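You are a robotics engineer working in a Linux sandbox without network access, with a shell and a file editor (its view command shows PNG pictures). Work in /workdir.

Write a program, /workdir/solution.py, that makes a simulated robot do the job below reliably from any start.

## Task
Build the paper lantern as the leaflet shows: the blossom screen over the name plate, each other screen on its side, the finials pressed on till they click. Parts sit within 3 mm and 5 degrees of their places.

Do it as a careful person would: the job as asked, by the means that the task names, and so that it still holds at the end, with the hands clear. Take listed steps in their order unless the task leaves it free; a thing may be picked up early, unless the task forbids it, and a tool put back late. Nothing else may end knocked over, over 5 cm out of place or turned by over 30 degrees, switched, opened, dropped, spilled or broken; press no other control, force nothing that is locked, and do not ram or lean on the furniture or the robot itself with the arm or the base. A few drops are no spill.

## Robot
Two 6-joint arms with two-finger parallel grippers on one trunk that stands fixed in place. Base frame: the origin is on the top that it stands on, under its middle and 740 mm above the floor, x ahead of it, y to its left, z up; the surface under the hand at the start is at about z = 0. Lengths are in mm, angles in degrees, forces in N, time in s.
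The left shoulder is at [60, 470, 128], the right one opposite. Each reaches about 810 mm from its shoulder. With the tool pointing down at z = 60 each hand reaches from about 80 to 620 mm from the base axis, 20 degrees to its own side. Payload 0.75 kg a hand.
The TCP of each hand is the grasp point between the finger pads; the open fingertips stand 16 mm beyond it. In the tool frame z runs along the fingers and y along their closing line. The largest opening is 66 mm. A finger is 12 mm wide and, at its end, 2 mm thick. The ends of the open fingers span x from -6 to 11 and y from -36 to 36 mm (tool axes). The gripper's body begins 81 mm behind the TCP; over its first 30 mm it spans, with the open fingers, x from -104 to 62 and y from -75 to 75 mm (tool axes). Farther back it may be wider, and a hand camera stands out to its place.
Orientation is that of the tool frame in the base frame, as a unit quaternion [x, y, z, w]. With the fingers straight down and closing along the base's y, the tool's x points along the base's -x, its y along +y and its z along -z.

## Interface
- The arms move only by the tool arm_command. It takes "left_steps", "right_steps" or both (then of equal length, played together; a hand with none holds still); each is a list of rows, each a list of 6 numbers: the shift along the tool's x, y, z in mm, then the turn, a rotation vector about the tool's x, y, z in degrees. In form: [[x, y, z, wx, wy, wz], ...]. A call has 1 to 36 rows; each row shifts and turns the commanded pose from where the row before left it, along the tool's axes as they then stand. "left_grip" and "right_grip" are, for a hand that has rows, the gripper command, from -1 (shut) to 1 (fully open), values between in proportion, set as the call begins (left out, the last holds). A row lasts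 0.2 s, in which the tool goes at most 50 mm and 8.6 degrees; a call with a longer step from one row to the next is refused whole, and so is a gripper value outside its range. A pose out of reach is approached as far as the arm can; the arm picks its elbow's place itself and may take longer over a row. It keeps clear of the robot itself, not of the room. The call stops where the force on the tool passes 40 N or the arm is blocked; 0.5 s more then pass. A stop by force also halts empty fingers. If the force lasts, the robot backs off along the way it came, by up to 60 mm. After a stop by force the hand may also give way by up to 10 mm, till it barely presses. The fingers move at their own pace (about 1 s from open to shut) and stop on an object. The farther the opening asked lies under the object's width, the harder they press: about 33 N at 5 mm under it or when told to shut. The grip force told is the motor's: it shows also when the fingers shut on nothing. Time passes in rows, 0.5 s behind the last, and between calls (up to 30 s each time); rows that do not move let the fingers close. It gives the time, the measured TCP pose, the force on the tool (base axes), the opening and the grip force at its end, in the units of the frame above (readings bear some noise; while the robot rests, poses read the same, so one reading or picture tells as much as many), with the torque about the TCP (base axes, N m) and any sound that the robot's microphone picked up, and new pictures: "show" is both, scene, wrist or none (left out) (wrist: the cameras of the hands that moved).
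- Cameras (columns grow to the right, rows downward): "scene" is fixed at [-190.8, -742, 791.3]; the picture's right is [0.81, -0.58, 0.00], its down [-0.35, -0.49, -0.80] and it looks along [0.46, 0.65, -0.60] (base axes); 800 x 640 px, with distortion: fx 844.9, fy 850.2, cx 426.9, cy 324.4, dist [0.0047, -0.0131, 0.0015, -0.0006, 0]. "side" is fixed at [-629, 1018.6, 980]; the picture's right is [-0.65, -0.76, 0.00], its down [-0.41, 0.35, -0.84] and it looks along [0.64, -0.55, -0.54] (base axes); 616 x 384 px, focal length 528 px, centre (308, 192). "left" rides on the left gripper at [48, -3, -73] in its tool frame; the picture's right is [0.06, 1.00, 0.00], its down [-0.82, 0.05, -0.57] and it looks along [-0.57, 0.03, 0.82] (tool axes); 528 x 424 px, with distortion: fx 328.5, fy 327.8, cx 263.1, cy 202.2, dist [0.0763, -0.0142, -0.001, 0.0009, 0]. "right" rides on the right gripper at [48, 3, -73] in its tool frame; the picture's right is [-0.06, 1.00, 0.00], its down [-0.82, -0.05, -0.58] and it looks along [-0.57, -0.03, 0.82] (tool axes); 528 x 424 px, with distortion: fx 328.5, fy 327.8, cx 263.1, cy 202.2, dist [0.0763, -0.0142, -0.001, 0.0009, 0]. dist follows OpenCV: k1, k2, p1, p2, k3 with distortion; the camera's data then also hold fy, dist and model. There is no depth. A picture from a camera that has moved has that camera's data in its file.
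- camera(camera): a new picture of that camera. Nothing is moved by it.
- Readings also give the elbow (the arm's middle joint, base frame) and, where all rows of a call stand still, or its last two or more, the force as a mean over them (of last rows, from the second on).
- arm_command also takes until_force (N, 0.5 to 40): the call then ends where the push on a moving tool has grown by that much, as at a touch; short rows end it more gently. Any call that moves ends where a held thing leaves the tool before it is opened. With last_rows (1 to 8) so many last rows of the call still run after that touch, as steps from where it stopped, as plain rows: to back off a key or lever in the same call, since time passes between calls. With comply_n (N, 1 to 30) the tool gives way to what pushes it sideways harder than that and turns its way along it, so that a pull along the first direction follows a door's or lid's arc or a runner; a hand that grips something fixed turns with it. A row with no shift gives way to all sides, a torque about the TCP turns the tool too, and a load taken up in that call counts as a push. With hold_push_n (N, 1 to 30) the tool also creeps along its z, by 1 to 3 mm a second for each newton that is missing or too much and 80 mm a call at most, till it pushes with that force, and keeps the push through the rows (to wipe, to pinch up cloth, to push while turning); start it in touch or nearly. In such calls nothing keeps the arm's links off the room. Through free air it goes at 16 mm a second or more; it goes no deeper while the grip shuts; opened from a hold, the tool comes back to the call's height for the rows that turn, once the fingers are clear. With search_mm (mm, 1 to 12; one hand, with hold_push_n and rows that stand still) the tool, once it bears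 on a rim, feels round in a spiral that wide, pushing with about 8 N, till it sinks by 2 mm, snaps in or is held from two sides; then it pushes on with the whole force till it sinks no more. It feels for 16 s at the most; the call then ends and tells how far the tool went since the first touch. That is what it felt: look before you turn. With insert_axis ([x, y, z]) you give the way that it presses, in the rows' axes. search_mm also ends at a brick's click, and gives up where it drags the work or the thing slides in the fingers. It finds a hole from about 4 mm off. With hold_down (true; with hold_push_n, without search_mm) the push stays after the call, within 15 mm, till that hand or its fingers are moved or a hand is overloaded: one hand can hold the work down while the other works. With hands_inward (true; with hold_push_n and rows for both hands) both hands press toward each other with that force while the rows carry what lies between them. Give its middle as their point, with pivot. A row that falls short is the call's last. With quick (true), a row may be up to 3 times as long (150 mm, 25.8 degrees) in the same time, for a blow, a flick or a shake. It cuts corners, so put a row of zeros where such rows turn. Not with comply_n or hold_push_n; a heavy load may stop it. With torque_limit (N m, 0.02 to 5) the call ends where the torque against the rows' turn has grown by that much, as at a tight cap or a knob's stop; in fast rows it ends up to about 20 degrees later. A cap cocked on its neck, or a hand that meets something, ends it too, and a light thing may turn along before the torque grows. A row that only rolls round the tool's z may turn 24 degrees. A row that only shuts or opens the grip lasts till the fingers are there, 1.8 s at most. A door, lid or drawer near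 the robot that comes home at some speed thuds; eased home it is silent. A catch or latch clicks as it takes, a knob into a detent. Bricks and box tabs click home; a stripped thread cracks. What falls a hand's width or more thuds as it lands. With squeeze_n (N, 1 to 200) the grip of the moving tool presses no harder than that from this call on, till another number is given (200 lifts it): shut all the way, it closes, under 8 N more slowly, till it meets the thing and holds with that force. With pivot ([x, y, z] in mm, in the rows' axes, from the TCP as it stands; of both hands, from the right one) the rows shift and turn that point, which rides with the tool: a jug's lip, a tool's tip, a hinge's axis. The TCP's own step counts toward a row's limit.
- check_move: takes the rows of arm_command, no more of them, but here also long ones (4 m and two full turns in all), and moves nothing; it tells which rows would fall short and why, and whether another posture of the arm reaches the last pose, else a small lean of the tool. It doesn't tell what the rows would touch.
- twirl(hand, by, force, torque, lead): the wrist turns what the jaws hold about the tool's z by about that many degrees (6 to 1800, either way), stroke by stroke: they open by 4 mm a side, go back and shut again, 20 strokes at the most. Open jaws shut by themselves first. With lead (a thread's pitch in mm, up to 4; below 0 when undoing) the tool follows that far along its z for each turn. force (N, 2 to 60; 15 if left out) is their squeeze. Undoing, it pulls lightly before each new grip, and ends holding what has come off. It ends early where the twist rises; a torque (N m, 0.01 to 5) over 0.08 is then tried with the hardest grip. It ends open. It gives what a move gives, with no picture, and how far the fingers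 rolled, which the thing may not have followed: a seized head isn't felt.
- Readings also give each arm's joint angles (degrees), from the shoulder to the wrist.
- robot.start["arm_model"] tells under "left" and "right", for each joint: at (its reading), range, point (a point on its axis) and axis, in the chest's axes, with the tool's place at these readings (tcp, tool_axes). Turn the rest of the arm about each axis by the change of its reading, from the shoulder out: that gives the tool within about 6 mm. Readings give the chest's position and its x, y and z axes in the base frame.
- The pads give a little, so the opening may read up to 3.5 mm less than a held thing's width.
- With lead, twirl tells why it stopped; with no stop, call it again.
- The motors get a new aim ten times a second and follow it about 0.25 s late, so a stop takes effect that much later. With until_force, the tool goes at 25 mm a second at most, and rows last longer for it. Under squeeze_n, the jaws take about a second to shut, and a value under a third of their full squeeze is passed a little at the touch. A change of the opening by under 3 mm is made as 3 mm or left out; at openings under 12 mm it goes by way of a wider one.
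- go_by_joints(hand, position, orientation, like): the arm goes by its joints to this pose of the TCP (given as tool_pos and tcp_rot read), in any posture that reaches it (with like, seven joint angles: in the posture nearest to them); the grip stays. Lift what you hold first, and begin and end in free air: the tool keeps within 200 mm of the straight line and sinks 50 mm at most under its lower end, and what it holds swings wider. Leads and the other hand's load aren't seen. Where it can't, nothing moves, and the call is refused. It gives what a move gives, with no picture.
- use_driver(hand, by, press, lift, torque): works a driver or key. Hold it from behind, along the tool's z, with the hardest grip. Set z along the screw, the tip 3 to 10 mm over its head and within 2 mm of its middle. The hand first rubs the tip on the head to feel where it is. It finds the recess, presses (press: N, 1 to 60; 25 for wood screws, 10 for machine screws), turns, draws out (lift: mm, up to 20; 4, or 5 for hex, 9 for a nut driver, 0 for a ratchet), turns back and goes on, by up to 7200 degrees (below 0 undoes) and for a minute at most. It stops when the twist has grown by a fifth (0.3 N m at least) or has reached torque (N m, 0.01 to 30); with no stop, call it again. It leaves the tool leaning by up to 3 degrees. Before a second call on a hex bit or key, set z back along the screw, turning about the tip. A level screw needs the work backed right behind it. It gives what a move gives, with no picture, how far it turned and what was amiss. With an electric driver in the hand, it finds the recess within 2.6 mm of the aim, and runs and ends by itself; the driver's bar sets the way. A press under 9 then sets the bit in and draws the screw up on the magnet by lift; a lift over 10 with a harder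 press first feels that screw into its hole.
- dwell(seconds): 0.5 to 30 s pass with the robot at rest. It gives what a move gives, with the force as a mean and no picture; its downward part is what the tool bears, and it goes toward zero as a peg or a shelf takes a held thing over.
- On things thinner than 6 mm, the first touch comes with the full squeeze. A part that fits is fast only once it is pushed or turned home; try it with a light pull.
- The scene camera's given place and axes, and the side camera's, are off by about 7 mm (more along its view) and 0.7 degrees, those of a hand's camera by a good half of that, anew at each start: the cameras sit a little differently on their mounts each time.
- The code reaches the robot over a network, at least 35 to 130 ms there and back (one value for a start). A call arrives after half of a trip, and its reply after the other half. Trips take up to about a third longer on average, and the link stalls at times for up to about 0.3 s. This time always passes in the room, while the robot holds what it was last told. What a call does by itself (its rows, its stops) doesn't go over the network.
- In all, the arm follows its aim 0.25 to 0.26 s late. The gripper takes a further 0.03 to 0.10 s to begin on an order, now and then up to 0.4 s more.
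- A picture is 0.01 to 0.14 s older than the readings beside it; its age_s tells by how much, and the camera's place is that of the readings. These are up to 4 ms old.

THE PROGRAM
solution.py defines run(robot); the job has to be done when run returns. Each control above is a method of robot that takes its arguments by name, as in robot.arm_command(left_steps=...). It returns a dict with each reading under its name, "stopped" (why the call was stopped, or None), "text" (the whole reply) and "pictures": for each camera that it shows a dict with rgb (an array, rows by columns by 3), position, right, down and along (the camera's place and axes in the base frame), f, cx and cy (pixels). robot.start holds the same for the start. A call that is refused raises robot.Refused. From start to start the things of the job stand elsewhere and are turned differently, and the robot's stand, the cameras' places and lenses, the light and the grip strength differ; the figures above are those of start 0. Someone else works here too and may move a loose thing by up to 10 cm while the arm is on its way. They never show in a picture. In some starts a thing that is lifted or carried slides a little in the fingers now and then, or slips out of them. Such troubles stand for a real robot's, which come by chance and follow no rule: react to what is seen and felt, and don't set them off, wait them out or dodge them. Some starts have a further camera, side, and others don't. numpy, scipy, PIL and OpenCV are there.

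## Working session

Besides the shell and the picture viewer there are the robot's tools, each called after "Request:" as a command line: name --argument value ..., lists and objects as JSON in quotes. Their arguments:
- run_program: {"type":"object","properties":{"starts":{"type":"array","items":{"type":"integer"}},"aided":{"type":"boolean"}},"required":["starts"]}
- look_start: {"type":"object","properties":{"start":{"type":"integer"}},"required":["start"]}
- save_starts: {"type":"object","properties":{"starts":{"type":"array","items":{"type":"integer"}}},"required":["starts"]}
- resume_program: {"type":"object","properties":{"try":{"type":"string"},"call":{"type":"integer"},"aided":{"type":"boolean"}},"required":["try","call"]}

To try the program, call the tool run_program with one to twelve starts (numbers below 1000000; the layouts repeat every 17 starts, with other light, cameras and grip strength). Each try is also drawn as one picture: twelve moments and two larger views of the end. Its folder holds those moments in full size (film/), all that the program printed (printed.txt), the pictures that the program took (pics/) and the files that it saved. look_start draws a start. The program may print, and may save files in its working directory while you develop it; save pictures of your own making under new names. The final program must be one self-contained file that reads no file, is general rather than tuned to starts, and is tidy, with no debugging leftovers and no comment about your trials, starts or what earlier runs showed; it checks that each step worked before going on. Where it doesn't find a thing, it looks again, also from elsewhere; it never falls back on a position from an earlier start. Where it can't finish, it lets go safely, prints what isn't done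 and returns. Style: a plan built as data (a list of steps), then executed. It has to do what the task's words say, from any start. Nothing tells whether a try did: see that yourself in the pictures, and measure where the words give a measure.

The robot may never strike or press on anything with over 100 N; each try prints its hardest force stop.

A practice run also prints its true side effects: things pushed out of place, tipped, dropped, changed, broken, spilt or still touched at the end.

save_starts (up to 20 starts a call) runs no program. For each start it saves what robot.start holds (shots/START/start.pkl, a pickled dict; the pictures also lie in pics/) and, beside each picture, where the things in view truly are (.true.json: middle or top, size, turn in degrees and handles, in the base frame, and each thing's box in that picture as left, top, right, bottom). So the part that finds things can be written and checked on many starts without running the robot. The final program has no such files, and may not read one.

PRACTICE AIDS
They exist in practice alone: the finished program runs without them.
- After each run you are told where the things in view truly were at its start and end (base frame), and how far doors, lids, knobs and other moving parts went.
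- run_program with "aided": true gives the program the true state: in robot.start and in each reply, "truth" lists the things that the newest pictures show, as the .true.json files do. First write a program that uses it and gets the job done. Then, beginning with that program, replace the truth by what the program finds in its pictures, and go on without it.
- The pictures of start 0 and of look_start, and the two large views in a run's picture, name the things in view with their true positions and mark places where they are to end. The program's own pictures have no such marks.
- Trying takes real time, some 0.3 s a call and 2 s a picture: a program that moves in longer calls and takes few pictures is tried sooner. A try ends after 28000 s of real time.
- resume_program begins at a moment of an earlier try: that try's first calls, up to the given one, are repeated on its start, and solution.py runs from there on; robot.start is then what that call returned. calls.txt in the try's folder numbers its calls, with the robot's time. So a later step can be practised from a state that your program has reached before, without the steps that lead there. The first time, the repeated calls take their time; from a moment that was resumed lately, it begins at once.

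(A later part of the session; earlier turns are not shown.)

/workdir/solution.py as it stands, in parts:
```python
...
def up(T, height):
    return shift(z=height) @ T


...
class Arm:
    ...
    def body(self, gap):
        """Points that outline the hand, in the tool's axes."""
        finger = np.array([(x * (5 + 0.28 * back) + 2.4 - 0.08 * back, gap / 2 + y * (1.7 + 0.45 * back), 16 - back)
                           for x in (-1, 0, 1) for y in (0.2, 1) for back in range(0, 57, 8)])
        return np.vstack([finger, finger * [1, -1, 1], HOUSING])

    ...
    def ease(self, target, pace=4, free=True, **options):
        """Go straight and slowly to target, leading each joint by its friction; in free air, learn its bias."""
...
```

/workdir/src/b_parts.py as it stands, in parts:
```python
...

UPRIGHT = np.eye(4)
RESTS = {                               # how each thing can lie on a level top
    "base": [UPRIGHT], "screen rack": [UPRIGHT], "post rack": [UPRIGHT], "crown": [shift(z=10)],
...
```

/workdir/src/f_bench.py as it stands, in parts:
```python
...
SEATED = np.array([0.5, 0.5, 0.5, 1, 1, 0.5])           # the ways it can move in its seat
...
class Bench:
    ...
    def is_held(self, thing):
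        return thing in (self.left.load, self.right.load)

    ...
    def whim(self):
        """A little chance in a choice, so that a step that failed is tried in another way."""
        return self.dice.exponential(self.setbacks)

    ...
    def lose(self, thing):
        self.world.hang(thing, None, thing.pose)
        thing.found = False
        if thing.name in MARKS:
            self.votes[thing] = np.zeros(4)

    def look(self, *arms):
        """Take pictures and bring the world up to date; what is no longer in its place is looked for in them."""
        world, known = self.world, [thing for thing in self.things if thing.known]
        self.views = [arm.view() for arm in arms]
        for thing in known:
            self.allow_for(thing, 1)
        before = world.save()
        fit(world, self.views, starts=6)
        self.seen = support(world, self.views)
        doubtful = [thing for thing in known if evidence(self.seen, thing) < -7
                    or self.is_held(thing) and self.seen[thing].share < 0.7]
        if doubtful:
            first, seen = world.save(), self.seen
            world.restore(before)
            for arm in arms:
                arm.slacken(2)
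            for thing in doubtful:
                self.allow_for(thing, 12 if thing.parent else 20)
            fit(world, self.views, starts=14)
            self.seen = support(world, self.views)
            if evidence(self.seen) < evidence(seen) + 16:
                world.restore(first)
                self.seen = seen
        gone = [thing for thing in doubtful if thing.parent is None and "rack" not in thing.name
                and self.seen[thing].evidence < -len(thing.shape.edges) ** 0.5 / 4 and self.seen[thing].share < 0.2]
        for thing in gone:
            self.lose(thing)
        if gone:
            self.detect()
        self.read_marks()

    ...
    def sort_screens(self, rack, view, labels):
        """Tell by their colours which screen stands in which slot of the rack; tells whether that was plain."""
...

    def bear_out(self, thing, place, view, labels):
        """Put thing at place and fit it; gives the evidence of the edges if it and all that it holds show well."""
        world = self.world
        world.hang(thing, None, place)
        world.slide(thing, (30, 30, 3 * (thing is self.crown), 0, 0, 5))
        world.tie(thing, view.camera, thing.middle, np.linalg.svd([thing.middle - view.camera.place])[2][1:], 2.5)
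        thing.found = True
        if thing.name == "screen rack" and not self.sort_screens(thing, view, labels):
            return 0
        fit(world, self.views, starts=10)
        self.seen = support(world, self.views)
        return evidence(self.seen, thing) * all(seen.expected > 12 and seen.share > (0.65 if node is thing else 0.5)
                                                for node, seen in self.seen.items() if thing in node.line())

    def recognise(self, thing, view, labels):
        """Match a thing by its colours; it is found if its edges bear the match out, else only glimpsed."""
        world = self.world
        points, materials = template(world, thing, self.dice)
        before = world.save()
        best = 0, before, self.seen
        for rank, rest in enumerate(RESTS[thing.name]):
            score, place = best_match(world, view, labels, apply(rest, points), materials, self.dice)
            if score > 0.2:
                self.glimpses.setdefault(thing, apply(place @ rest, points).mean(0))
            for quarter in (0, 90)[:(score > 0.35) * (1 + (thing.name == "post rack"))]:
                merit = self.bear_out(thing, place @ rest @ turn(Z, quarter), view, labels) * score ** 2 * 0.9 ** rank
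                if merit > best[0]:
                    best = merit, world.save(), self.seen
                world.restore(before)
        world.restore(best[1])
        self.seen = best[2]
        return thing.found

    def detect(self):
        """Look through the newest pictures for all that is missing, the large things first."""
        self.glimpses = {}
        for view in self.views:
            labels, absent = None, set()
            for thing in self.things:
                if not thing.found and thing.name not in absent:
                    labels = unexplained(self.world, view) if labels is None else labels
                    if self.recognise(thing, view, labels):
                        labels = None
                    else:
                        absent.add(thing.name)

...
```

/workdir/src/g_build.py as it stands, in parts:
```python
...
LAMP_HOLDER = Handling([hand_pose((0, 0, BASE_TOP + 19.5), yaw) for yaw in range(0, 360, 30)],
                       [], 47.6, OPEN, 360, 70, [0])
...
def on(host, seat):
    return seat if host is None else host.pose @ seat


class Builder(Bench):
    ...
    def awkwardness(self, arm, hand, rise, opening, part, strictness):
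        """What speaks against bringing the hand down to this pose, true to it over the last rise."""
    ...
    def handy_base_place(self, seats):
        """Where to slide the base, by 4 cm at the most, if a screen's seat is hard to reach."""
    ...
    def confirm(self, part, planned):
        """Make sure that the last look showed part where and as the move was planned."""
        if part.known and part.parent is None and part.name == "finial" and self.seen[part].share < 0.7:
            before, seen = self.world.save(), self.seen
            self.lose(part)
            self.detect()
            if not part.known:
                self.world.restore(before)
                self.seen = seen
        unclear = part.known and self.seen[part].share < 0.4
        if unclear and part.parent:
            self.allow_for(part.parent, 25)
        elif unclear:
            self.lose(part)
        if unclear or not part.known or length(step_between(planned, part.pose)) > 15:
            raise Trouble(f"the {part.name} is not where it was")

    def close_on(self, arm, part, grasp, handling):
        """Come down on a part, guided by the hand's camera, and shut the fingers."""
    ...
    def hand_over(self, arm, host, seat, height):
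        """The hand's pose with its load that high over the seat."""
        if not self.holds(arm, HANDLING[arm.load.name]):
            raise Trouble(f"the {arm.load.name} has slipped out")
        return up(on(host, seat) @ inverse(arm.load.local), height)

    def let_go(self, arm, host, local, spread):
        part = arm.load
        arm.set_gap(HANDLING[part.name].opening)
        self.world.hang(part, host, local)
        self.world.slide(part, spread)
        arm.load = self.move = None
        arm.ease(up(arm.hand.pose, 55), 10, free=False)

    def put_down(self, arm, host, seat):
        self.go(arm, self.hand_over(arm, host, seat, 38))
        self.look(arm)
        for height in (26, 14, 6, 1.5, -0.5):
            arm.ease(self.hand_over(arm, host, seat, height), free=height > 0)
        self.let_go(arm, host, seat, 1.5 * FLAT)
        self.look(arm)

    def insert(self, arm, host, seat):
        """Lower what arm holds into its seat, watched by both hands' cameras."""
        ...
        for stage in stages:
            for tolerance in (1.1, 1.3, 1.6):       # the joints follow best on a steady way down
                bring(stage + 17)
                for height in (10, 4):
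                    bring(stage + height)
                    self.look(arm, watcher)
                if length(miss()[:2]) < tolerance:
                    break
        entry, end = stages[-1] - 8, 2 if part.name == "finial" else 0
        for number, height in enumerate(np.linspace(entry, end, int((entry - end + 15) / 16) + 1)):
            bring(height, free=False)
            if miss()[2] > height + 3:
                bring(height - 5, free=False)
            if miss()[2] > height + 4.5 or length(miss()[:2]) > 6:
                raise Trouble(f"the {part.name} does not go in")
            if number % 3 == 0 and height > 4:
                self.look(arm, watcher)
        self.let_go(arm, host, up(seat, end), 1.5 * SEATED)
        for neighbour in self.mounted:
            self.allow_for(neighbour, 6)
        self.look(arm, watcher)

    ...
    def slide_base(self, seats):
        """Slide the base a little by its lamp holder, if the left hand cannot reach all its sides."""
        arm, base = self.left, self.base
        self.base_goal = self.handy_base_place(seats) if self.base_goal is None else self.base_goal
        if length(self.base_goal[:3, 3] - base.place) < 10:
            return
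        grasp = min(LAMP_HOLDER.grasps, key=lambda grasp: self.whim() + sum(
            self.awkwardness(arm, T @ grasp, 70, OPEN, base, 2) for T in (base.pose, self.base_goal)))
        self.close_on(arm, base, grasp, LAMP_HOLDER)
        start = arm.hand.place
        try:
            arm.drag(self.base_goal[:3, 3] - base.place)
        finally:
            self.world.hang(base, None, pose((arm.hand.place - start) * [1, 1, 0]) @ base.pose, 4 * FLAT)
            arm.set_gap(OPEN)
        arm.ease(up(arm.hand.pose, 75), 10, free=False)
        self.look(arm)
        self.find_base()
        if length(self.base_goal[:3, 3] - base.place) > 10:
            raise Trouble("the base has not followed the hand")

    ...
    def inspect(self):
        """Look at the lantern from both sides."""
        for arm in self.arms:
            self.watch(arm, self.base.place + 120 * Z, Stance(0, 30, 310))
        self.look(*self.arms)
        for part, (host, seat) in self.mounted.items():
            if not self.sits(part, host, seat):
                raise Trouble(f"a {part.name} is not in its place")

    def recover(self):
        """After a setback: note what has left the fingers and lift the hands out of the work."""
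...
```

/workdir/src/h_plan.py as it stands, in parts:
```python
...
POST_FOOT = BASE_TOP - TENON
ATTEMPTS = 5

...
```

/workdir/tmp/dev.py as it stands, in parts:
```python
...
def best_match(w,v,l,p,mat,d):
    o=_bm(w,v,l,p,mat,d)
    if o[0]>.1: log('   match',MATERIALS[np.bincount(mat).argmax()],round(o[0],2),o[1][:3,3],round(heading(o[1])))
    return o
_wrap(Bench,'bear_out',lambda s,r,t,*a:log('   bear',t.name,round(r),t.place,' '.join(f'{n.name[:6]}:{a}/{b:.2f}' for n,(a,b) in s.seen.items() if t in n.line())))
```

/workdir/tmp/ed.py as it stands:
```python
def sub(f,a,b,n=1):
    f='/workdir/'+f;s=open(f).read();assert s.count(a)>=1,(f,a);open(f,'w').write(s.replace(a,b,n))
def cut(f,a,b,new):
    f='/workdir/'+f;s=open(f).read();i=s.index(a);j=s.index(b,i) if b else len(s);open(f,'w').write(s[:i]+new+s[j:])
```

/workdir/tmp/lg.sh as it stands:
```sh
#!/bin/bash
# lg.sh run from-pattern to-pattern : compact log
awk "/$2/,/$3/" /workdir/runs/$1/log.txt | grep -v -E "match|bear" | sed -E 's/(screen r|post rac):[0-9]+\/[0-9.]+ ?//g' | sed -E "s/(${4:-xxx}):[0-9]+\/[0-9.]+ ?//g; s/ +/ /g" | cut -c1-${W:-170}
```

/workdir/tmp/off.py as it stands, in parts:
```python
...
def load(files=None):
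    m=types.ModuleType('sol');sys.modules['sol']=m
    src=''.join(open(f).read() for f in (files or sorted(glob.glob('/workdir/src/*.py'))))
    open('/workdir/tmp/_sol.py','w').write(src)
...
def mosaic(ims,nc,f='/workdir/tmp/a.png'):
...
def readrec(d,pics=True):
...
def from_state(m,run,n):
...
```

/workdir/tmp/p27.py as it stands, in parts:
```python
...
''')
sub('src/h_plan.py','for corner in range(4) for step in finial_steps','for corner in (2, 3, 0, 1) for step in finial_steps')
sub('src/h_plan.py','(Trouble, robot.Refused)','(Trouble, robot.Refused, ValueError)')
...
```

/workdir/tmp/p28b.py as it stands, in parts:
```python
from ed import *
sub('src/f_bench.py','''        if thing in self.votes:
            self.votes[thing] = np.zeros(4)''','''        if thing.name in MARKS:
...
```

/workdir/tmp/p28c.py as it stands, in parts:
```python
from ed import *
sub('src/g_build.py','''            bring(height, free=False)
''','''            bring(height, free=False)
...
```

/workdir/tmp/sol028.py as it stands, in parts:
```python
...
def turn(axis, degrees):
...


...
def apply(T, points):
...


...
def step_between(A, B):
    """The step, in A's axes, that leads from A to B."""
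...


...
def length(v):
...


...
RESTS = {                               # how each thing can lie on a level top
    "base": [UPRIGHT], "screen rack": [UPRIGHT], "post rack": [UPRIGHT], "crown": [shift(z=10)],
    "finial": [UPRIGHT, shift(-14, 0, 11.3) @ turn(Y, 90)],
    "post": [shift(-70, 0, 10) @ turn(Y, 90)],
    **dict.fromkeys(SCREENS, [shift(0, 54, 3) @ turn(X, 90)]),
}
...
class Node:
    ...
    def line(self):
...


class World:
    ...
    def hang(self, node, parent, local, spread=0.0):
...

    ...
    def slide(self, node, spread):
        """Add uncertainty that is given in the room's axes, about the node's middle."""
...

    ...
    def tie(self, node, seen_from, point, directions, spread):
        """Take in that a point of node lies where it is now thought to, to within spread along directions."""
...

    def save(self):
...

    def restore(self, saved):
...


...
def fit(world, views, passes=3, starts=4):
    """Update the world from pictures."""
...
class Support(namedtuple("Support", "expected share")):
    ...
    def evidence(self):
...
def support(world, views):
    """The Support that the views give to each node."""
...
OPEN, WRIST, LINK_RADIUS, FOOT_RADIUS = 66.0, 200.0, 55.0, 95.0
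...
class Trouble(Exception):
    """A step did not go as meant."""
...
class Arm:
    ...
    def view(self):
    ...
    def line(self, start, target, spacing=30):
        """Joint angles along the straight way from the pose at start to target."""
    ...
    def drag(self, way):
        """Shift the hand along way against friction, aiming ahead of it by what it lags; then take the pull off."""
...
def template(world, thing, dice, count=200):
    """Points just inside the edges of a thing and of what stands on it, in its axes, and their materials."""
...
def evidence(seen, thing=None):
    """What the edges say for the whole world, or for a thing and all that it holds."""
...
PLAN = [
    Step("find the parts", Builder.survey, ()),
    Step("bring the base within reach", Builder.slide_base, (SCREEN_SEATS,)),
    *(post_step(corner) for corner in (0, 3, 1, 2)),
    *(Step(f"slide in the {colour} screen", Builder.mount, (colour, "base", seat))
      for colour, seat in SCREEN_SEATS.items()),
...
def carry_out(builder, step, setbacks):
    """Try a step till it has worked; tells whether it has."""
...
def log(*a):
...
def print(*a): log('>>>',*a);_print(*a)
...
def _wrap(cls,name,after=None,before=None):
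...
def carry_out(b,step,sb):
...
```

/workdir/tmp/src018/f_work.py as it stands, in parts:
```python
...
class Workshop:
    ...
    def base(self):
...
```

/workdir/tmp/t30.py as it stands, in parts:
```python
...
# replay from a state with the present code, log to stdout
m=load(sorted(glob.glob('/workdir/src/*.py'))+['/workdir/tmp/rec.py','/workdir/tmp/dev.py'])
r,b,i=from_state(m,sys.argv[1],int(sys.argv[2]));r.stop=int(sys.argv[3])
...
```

```bash
cd /workdir && cat > tmp/p29.py <<'E'
from ed import *
cut('src/f_bench.py','    def bear_out','    def detect','''    def bear_out(self, thing, place, view, labels):
        """Put thing at place and fit it; gives the share of its edges that show, and whether that is proof enough."""
        world = self.world
        world.hang(thing, None, place)
        world.slide(thing, (30, 30, 3 * (thing is self.crown), 0, 0, 5))
        world.tie(thing, view.camera, thing.middle, np.linalg.svd([thing.middle - view.camera.place])[2][1:], 2.5)
        thing.found = True
        if thing.name == "screen rack" and not self.sort_screens(thing, view, labels):
            return 0, False
        fit(world, self.views, starts=10)
        self.seen = support(world, self.views)
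        own, whole = self.seen[thing], [seen for node, seen in self.seen.items() if thing in node.line()]
        contents = "rack" not in thing.name or all(seen.expected > 12 and seen.share > 0.5 for seen in whole)
        return (sum(seen.expected * seen.share for seen in whole) / (1 + sum(seen.expected for seen in whole)),
                own.expected > 12 and own.share > 0.65 and contents)

    def recognise(self, thing, view, labels):
        """Match a thing by its colours; it is found if its edges bear the match out, else only glimpsed."""
        world = self.world
        points, materials = template(world, thing, self.dice)
        before = best = world.save(), self.seen
        most = 0
        for rank, rest in enumerate(RESTS[thing.name]):
            score, place = best_match(world, view, labels, apply(rest, points), materials, self.dice)
            if score > 0.2:
                self.glimpses.setdefault(thing, apply(place @ rest, points).mean(0))
            for quarter in (0, 90)[:(score > 0.35) * (1 + (thing.name == "post rack"))]:
                share, proved = self.bear_out(thing, place @ rest @ turn(Z, quarter), view, labels)
                if share - 0.25 * rank > most:
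                    most, best = share - 0.25 * rank, (world.save(), self.seen) if proved else before
                world.restore(before[0])
        world.restore(best[0])
        self.seen = best[1]
        return thing.found

    def recheck(self, thing):
        """Recognise a thing afresh in the newest pictures; what was known of it stands unless they show it otherwise."""
        before, seen, middle = self.world.save(), self.seen, thing.middle
        votes = dict(self.votes)
        self.lose(thing)
        self.detect()
        if not thing.known or length(thing.middle - middle) < 3:
            self.world.restore(before)
            self.seen, self.votes = seen, votes

''')
cut('src/g_build.py','            before, seen = self.world.save(), self.seen','        unclear =','''            self.recheck(part)
''')
cut('src/g_build.py','        self.base_goal = self.handy','        start = arm.hand.place','''        goal = self.handy_base_place(seats) if self.base_goal is None else self.base_goal
        if length(goal[:3, 3] - base.place) < 10:
            return
        grasp = min(LAMP_HOLDER.grasps, key=lambda grasp: self.whim() + sum(
            self.awkwardness(arm, T @ grasp, 70, OPEN, base, 2) for T in (base.pose, goal)))
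        self.close_on(arm, base, grasp, LAMP_HOLDER)
        self.base_goal = goal
''')
sub('src/g_build.py','arm.drag(self.base_goal[:3, 3] - base.place)','arm.drag(goal[:3, 3] - base.place)')
sub('src/g_build.py','if length(self.base_goal[:3, 3] - base.place) > 10:','if length(goal[:3, 3] - base.place) > 10:')
sub('src/g_build.py','''            raise Trouble(f"the {arm.load.name} has slipped out")
''','''            raise Trouble(f"the {arm.load.name} has slipped out")
        if host and not host.known:
            raise Trouble(f"the {host.name} is not where it was")
''')
sub('src/f_bench.py','''                and self.seen[thing].evidence < -len(thing.shape.edges) ** 0.5 / 4 and self.seen[thing].share < 0.2]''',
'''                and self.seen[thing].evidence < -len(thing.shape.edges) ** 0.5 / 4
                and self.seen[thing].share < (0.45 if self.seen[thing].expected > 150 else 0.2)]''')
sub('src/g_build.py','''        self.look(*self.arms)
        for part, (host, seat) in self.mounted.items():
''','''        for part, (host, seat) in self.mounted.items():
            self.world.hang(part, host, seat, SEATED)
        self.look(*self.arms)
        for part, (host, seat) in self.mounted.items():
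''')
sub('src/h_plan.py','ATTEMPTS = 5','ATTEMPTS = 7')
sub('tmp/dev.py',"t.name,round(r),t.place","t.name,round(r[0],2),r[1],t.place")
E
cd tmp; python3 p29.py; cd ..; python3 tmp/t29.py 028 | cut -c1-150
```

```text
runs/028_start18
   114 post left err [1 1 0 0 0 0 0] x [-4 -3 -3 -4 -4 -4 -3] z [9 9 9 9 9 9 9] pitch [-2 -1 -1 -1 -1 -1 -1]
   198 red left err [-1  0  1  0  1  0  0  0  0] x [ 0 -1 -1 -1 -1 -1 -1 -1 -1] z [0 1 1 1 1 1 1 1 1] pitch [0 4 4 4 4 4 4 4 4]
   550 finial right err [-5 -3] x [-1 -1] z [3 3] pitch [1 1]
   620 finial right err [16 -1] x [1 1] z [-1 -1] pitch [-1 -1]
runs/028_start19
runs/028_start21
   216 red left err [-1  1  1  0  0  0  0  0  1] x [0 0 0 0 0 0 0 0 0] z [3 2 2 2 2 2 2 2 2] pitch [0 0 0 0 0 0 0 0 0]
   436 finial left err [1 0 0 0] x [-2  0  0  0] z [-3 -1 -1 -1] pitch [-1 -5 -6 -5]
runs/028_start22
runs/028_start23
   404 finial left err [-3  0  0  0] x [-1  0  0  0] z [ 4 -2 -2 -2] pitch [2 1 0 0]
   610 finial left err [-3  0  0  1] x [-2  0  0  0] z [4 0 0 0] pitch [ 2 -1 -1 -1]
runs/028_start25
runs/028_start26
   391 finial right err [-9 -8] x [-4 -4] z [9 9] pitch [1 1]
runs/028_start27
   290 green left err [-3  0  0  0  0 -1 -1  0  0] x [-3 -3 -3 -3 -3 -3 -3 -3 -3] z [-3 -6 -6 -6 -6 -6 -6 -5 -5] pitch [0 0 0 0 0 0 0 0 0]
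runs/028_start28
   559 finial left err [-4  1  0  1] x [-2  0 -1 -1] z [4 1 2 2] pitch [ 0 -2 -2 -2]
   632 finial left err [-1  2  1  2  2  1] x [-1 -2 -1 -1 -1 -1] z [-8 -9 -9 -9 -9 -9] pitch [-2 -3 -3 -3 -3 -3]
runs/028_start30
   406 finial left err [1 1 0 0] x [-1  0  0  0] z [-4 -4 -4 -4] pitch [1 0 0 0]
   591 finial right err [-1  0] x [-1 -1] z [-1  0] pitch [4 3]
   630 finial left err [0 1 1 1] x [-2 -2 -2 -2] z [-5 -5 -5 -5] pitch [0 0 0 0]
runs/028_start31
   311 green left err [-1  0  0  1  0  0  0  0  0] x [-1  0  0  0  0  0  0  0  0] z [3 3 3 2 2 2 2 2 2] pitch [1 6 6 6 6 6 6 6 6]
   531 finial right err [1 0] x [-1 -1] z [ -1 -13] pitch [ 0 -3]
runs/028_start33
   282 green left err [-2  1  0  0  0  0  0  0 -1] x [-2 -1 -1 -1 -1 -1 -1 -1 -1] z [-2 -4 -4 -4 -4 -4 -4 -5 -5] pitch [1 2 2 2 2 2 2 2 2]
   468 finial left err [0 1 1 1] x [ 0 -2 -2 -2] z [-2  0  0  0] pitch [0 4 4 4]
```

```bash
cd /workdir && cat > tmp/t28.py <<'E'
from off import *
R=readrec(glob.glob("runs/"+sys.argv[1]+"*")[0],False);s=sys.argv[5] if len(sys.argv)>5 else 'left'
for i in range(int(sys.argv[2]),int(sys.argv[3])+1):
    n,k,r=R[i]
    if n=='camera': continue
    t=[t['centre'] for t in r.get('truth',[]) if sys.argv[4] in t['name'] and np.linalg.norm(np.array(t['centre'][:2])-r[s+'_tool_pos'][:2])<50]
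    print(i,len(k.get(s+'_steps',[])),r.get(s+'_tool_pos'),r.get(s+'_ft_force'),r.get(s+'_finger_gap'),r.get(s+'_grasp_force'),*t)
E
python3 tmp/t28.py 028_start31 536 550 finial right; python3 tmp/t28.py 028_start28 636 646 finial;  H="pink|green|red|blue|crown|base|post"; W=150 tmp/lg.sh 028_start26 "MOVE 391" "MOVE 41" $H | grep -v watch; python3 - <<'E'
import sys;sys.path.insert(0,'tmp')
from off import *
ims=[]
for f in ('028_start26/o401_right','028_start31/o543_right','028_start28/o643_left'):
    g=sorted(glob.glob('runs/'+f.split('/')[0]+'/o*'+f[-5:]+'.jpg'));n=int(f.split('/o')[1][:3])
    g=[x for x in g if int(x.split('/o')[1][:3])>=n][0];print(g)
    ims.append(cv2.imread(g)[120:560,310:750])
mosaic(ims,3)
E
```

```text
536 4 [336.0, -168.7, 42.9] [0.9, 1.0, 1.1] 38.0 0.0 [335.0, -170.0, 16.0]
537 5 [336.9, -167.9, 29.4] [0.5, 0.4, 1.9] 38.0 0.1 [335.0, -170.0, 16.0]
538 3 [335.7, -167.6, 23.0] [0.5, 1.0, 1.3] 38.0 0.0 [335.0, -170.0, 16.0]
539 6 [335.5, -167.8, 22.0] [0.1, -0.1, 3.8] 20.7 32.4 [335.0, -170.0, 16.0]
540 9 [334.9, -167.8, 44.6] [-0.1, 1.1, -2.9] 20.7 33.3 [335.0, -170.0, 38.0]
542 20 [370.9, 0.3, 52.2] [5.0, 6.9, -0.2] 19.2 33.4 [372.0, -2.0, 59.0]
544 10 [369.2, 0.1, 34.1] [-3.4, -3.6, -0.2] 19.2 32.8 [370.0, -2.0, 41.0]
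545 6 [369.5, 0.6, 23.6] [0.3, 0.7, 1.5] 19.2 32.8 [370.0, -1.0, 30.0]
546 3 [369.6, 0.2, 15.6] [3.5, 4.6, 2.0] 19.2 33.6 [371.0, -2.0, 22.0]
547 6 [369.7, 0.1, 15.5] [2.0, 1.0, 9.9] 19.2 32.9 [371.0, -2.0, 22.0]
548 2 [369.7, 0.1, 15.4] [-2.3, -4.9, 11.2] 19.2 33.2 [371.0, -2.0, 22.0]
549 6 [377.5, -4.6, 15.6] [-0.9, -5.9, 11.2] 38.0 0.2 [372.0, -3.0, 16.0]
550 10 [374.5, -2.9, 64.3] [0.5, 1.3, -1.9] 38.4 0.0 [372.0, -3.0, 16.0]
636 6 [426.2, 10.9, 61.6] [-2.8, 2.3, -1.0] 37.8 0.1 [424.0, 7.0, 16.0]
638 2 [427.7, 11.3, 44.8] [8.2, -7.9, -0.4] 37.8 0.1 [424.0, 7.0, 16.0]
639 3 [428.4, 9.9, 40.0] [7.0, -6.3, -0.7] 37.8 0.0 [424.0, 7.0, 16.0]
640 3 [427.1, 9.3, 29.6] [8.3, -7.3, -0.5] 37.8 0.0 [424.0, 7.0, 16.0]
641 4 [426.5, 10.3, 49.8] [-0.6, 1.6, -2.1] 37.8 0.0 [424.0, 7.0, 16.0]
642 5 [429.8, 7.1, 44.6] [-0.5, 0.5, 0.6] 37.8 0.0 [424.0, 7.0, 16.0]
643 5 [426.5, 10.2, 26.1] [3.7, -3.7, 0.6] 37.8 0.0 [424.0, 7.0, 16.0]
644 8 [427.1, 10.4, 54.2] [-1.2, 0.8, -1.8] 37.8 0.0 [424.0, 7.0, 16.0]
645 7 [427.4, 8.7, 40.7] [-1.9, 1.0, 0.4] 37.8 0.0 [424.0, 7.0, 16.0]
646 2 [428.5, 8.0, 31.8] [3.7, -2.9, 1.9] 37.8 0.1 [424.0, 7.0, 16.0]
MOVE 391 finial right 2.4 from [360.21 -81.47 0. ] tilt 0 to [370. -5. 0.]
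look 393 r finial:52/0.75
look 395 r finial:67/0.85
 closed 399 [ 0.81 0.12 -0.54 0.08 -0.06 0.33] 20.9
look 401 r finial:70/0.63
 miss [ 70.99 30.21 12.33 -1.01 -2.15 -12.25] inhand [-4.24 -0.24 8.62 -0.05 1.21 -0.08] 20.9 [ 0. 0.3 -2.4]
look 403 r finial:68/0.59
 miss [ 0.09 0.05 51.24 0.4 1.77 0.16] inhand [-4.03 -0.21 8.63 -0.11 0.79 -0.29] 20.9 [-2.3 -2.4 -1. ]
look 411 r finial:59/0.86
MOVE 411 finial left 5.1 from [369.13 -6.35 -0. ] tilt 10 to [121. 198.12 155.64]
runs/028_start26/o401_right.jpg
runs/028_start31/o543_right.jpg
runs/028_start28/o649_left.jpg
```

View /workdir/tmp/a.png

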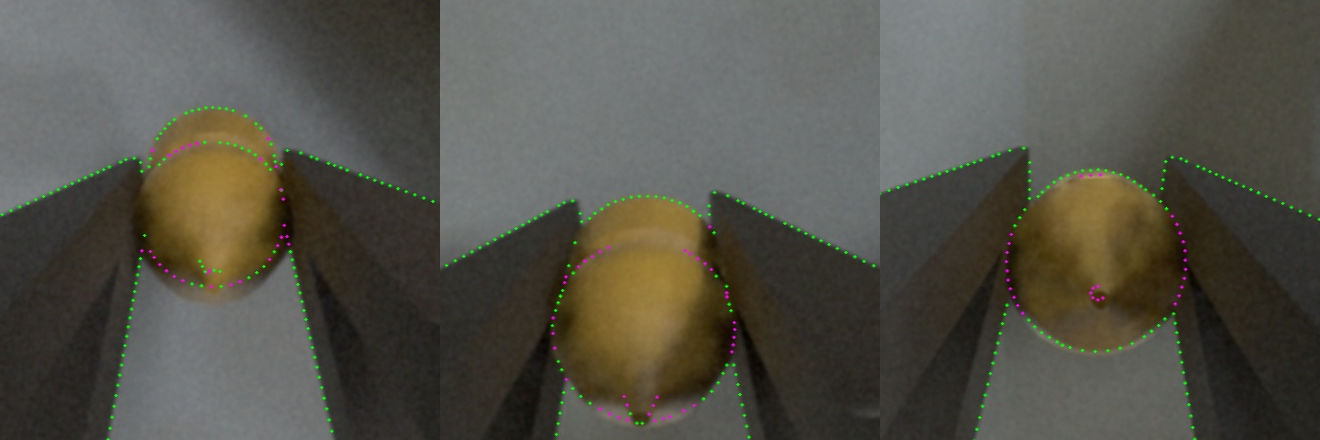

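```bash
cd /workdir && cat > tmp/t31.py <<'E'
from off import *
run=sys.argv[1]
m=load(['/workdir/tmp/sol%s.py'%run[:3]]);m.log=lambda *a:None;m._draw=lambda s:None;m.dump_state=lambda *a:None;m.print=lambda *a:None
n=min(int(l.split()[1]) for l in open(glob.glob(f'/workdir/runs/{run}/log.txt')[0]) if 'set a finial' in l and '=====' in l)
r,s,i=from_state(m,run,n)
sup=m.support;buf=[]
def support(w,v):
    o=sup(w,v)
    for a in s.arms:
        if a.load: buf.append(f'{o[a.load].expected}/{o[a.load].share:.2f} ev{m.evidence(o):.0f} z{m.step_between(np.eye(4),a.load.local@s.move.grasp)[2]:.0f}')
    return o
m.support=support
def show(s,_,*a):
    if len(buf)>1 and abs(float(buf[0].split('z')[1])-float(buf[1].split('z')[1]))>2.5: print(run,r.i,len(a),buf[:2],flush=True)
    buf.clear()
m._wrap(m.Bench,'look',show)
try:
    for st in m.PLAN[i:]: m.carry_out(s,st,(m.Trouble,r.Refused))
except Done: pass
E
cd tmp; export OMP_NUM_THREADS=1; (for k in 26 18 23; do python3 t31.py 028_start$k; done > o1.txt 2>&1 & for k in 31 28 30; do sleep 3; python3 t31.py 028_start$k; done > o2.txt 2>&1; wait); cat o1.txt o2.txt
```

```text
028_start26 401 1 ['85/0.62 ev198 z0', '70/0.63 ev217 z9']
028_start26 403 1 ['68/0.59 ev120 z9', '88/0.60 ev131 z0']
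028_start26 468 1 ['81/0.64 ev129 z-1', '73/0.64 ev123 z5']
028_start26 537 1 ['88/0.52 ev226 z-1', '75/0.56 ev232 z4']
028_start26 540 1 ['86/0.55 ev108 z-1', '72/0.54 ev105 z5']
028_start26 610 1 ['76/0.47 ev186 z-1', '80/0.56 ev199 z2']
028_start18 560 1 ['82/0.52 ev169 z-1', '78/0.64 ev189 z3']
028_start18 562 1 ['79/0.65 ev151 z3', '87/0.54 ev135 z-1']
028_start23 415 1 ['84/0.60 ev122 z-0', '76/0.75 ev144 z4']
028_start23 462 1 ['80/0.55 ev113 z-1', '73/0.67 ev134 z2']
028_start23 464 1 ['72/0.57 ev115 z2', '81/0.52 ev107 z-1']
028_start23 483 1 ['83/0.57 ev117 z-1', '76/0.66 ev131 z4']
028_start23 529 1 ['75/0.61 ev122 z-2', '75/0.65 ev124 z2']
028_start23 621 1 ['83/0.61 ev123 z-1', '72/0.74 ev139 z4']
028_start31 412 1 ['78/0.51 ev107 z-1', '68/0.59 ev117 z4']
028_start31 543 1 ['60/0.20 ev34 z-1', '74/0.57 ev77 z-13']
028_start31 562 1 ['87/0.62 ev152 z-3', '85/0.56 ev147 z1']
028_start28 570 1 ['79/0.57 ev117 z-0', '70/0.74 ev141 z4']
028_start28 728 1 ['84/0.54 ev111 z-2', '79/0.57 ev114 z3']
028_start30 641 1 ['74/0.54 ev103 z-5', '60/0.67 ev114 z-0']
```

```bash
cd /workdir && cat > tmp/p29b.py <<'E'
from ed import *
sub('src/f_bench.py','''        doubtful = [thing for thing in known if evidence(self.seen, thing) < -7
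                    or self.is_held(thing) and self.seen[thing].share < 0.7]
''','''        doubtful = [thing for thing in known if evidence(self.seen, thing) < -7
                    or self.is_held(thing) and self.seen[thing].share < (0.4 if thing.name in SHINY else 0.7)]
''')
sub('src/b_parts.py','''UPRIGHT = np.eye(4)
''','''SHINY = ("finial",)                     # these mirror what is around them, so fewer of their edges show

UPRIGHT = np.eye(4)
''')
sub('src/g_build.py','''    def let_go(''','''    def overhang(self, arm, host, seat):
        """How high over its seat the load is left if the fingertips are to stay over the level of its foot."""
        foot = apply(on(host, seat), arm.load.shape.corners)[:, 2].min()
        return foot + 1 - apply(self.hand_over(arm, host, seat, 0), arm.body(arm.gap))[:, 2].min()

    def let_go(''')
sub('src/g_build.py','''        for height in (26, 14, 6, 1.5, -0.5):
            arm.ease(self.hand_over(arm, host, seat, height), free=height > 0)
''','''        end = max(-1, self.overhang(arm, host, seat))
        for height in (27, 15, 7, 2.5, 0):
            arm.ease(self.hand_over(arm, host, seat, end + height), free=height > 0)
''')
cut('src/g_build.py','        entry, end =','        for number, height','''        rest = 2 if part.name == "finial" else 0
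        end = max(rest, self.overhang(arm, host, seat))
        entry = max(stages[-1] - 8, end)
''')
sub('src/g_build.py','up(seat, end), 1.5 * SEATED','up(seat, rest), 1.5 * SEATED')
E
cd tmp; python3 p29b.py; cd ..; tmp/mk.sh tmp/dev.py && cp solution.py tmp/sol029.py
```

```text
(no output)
```

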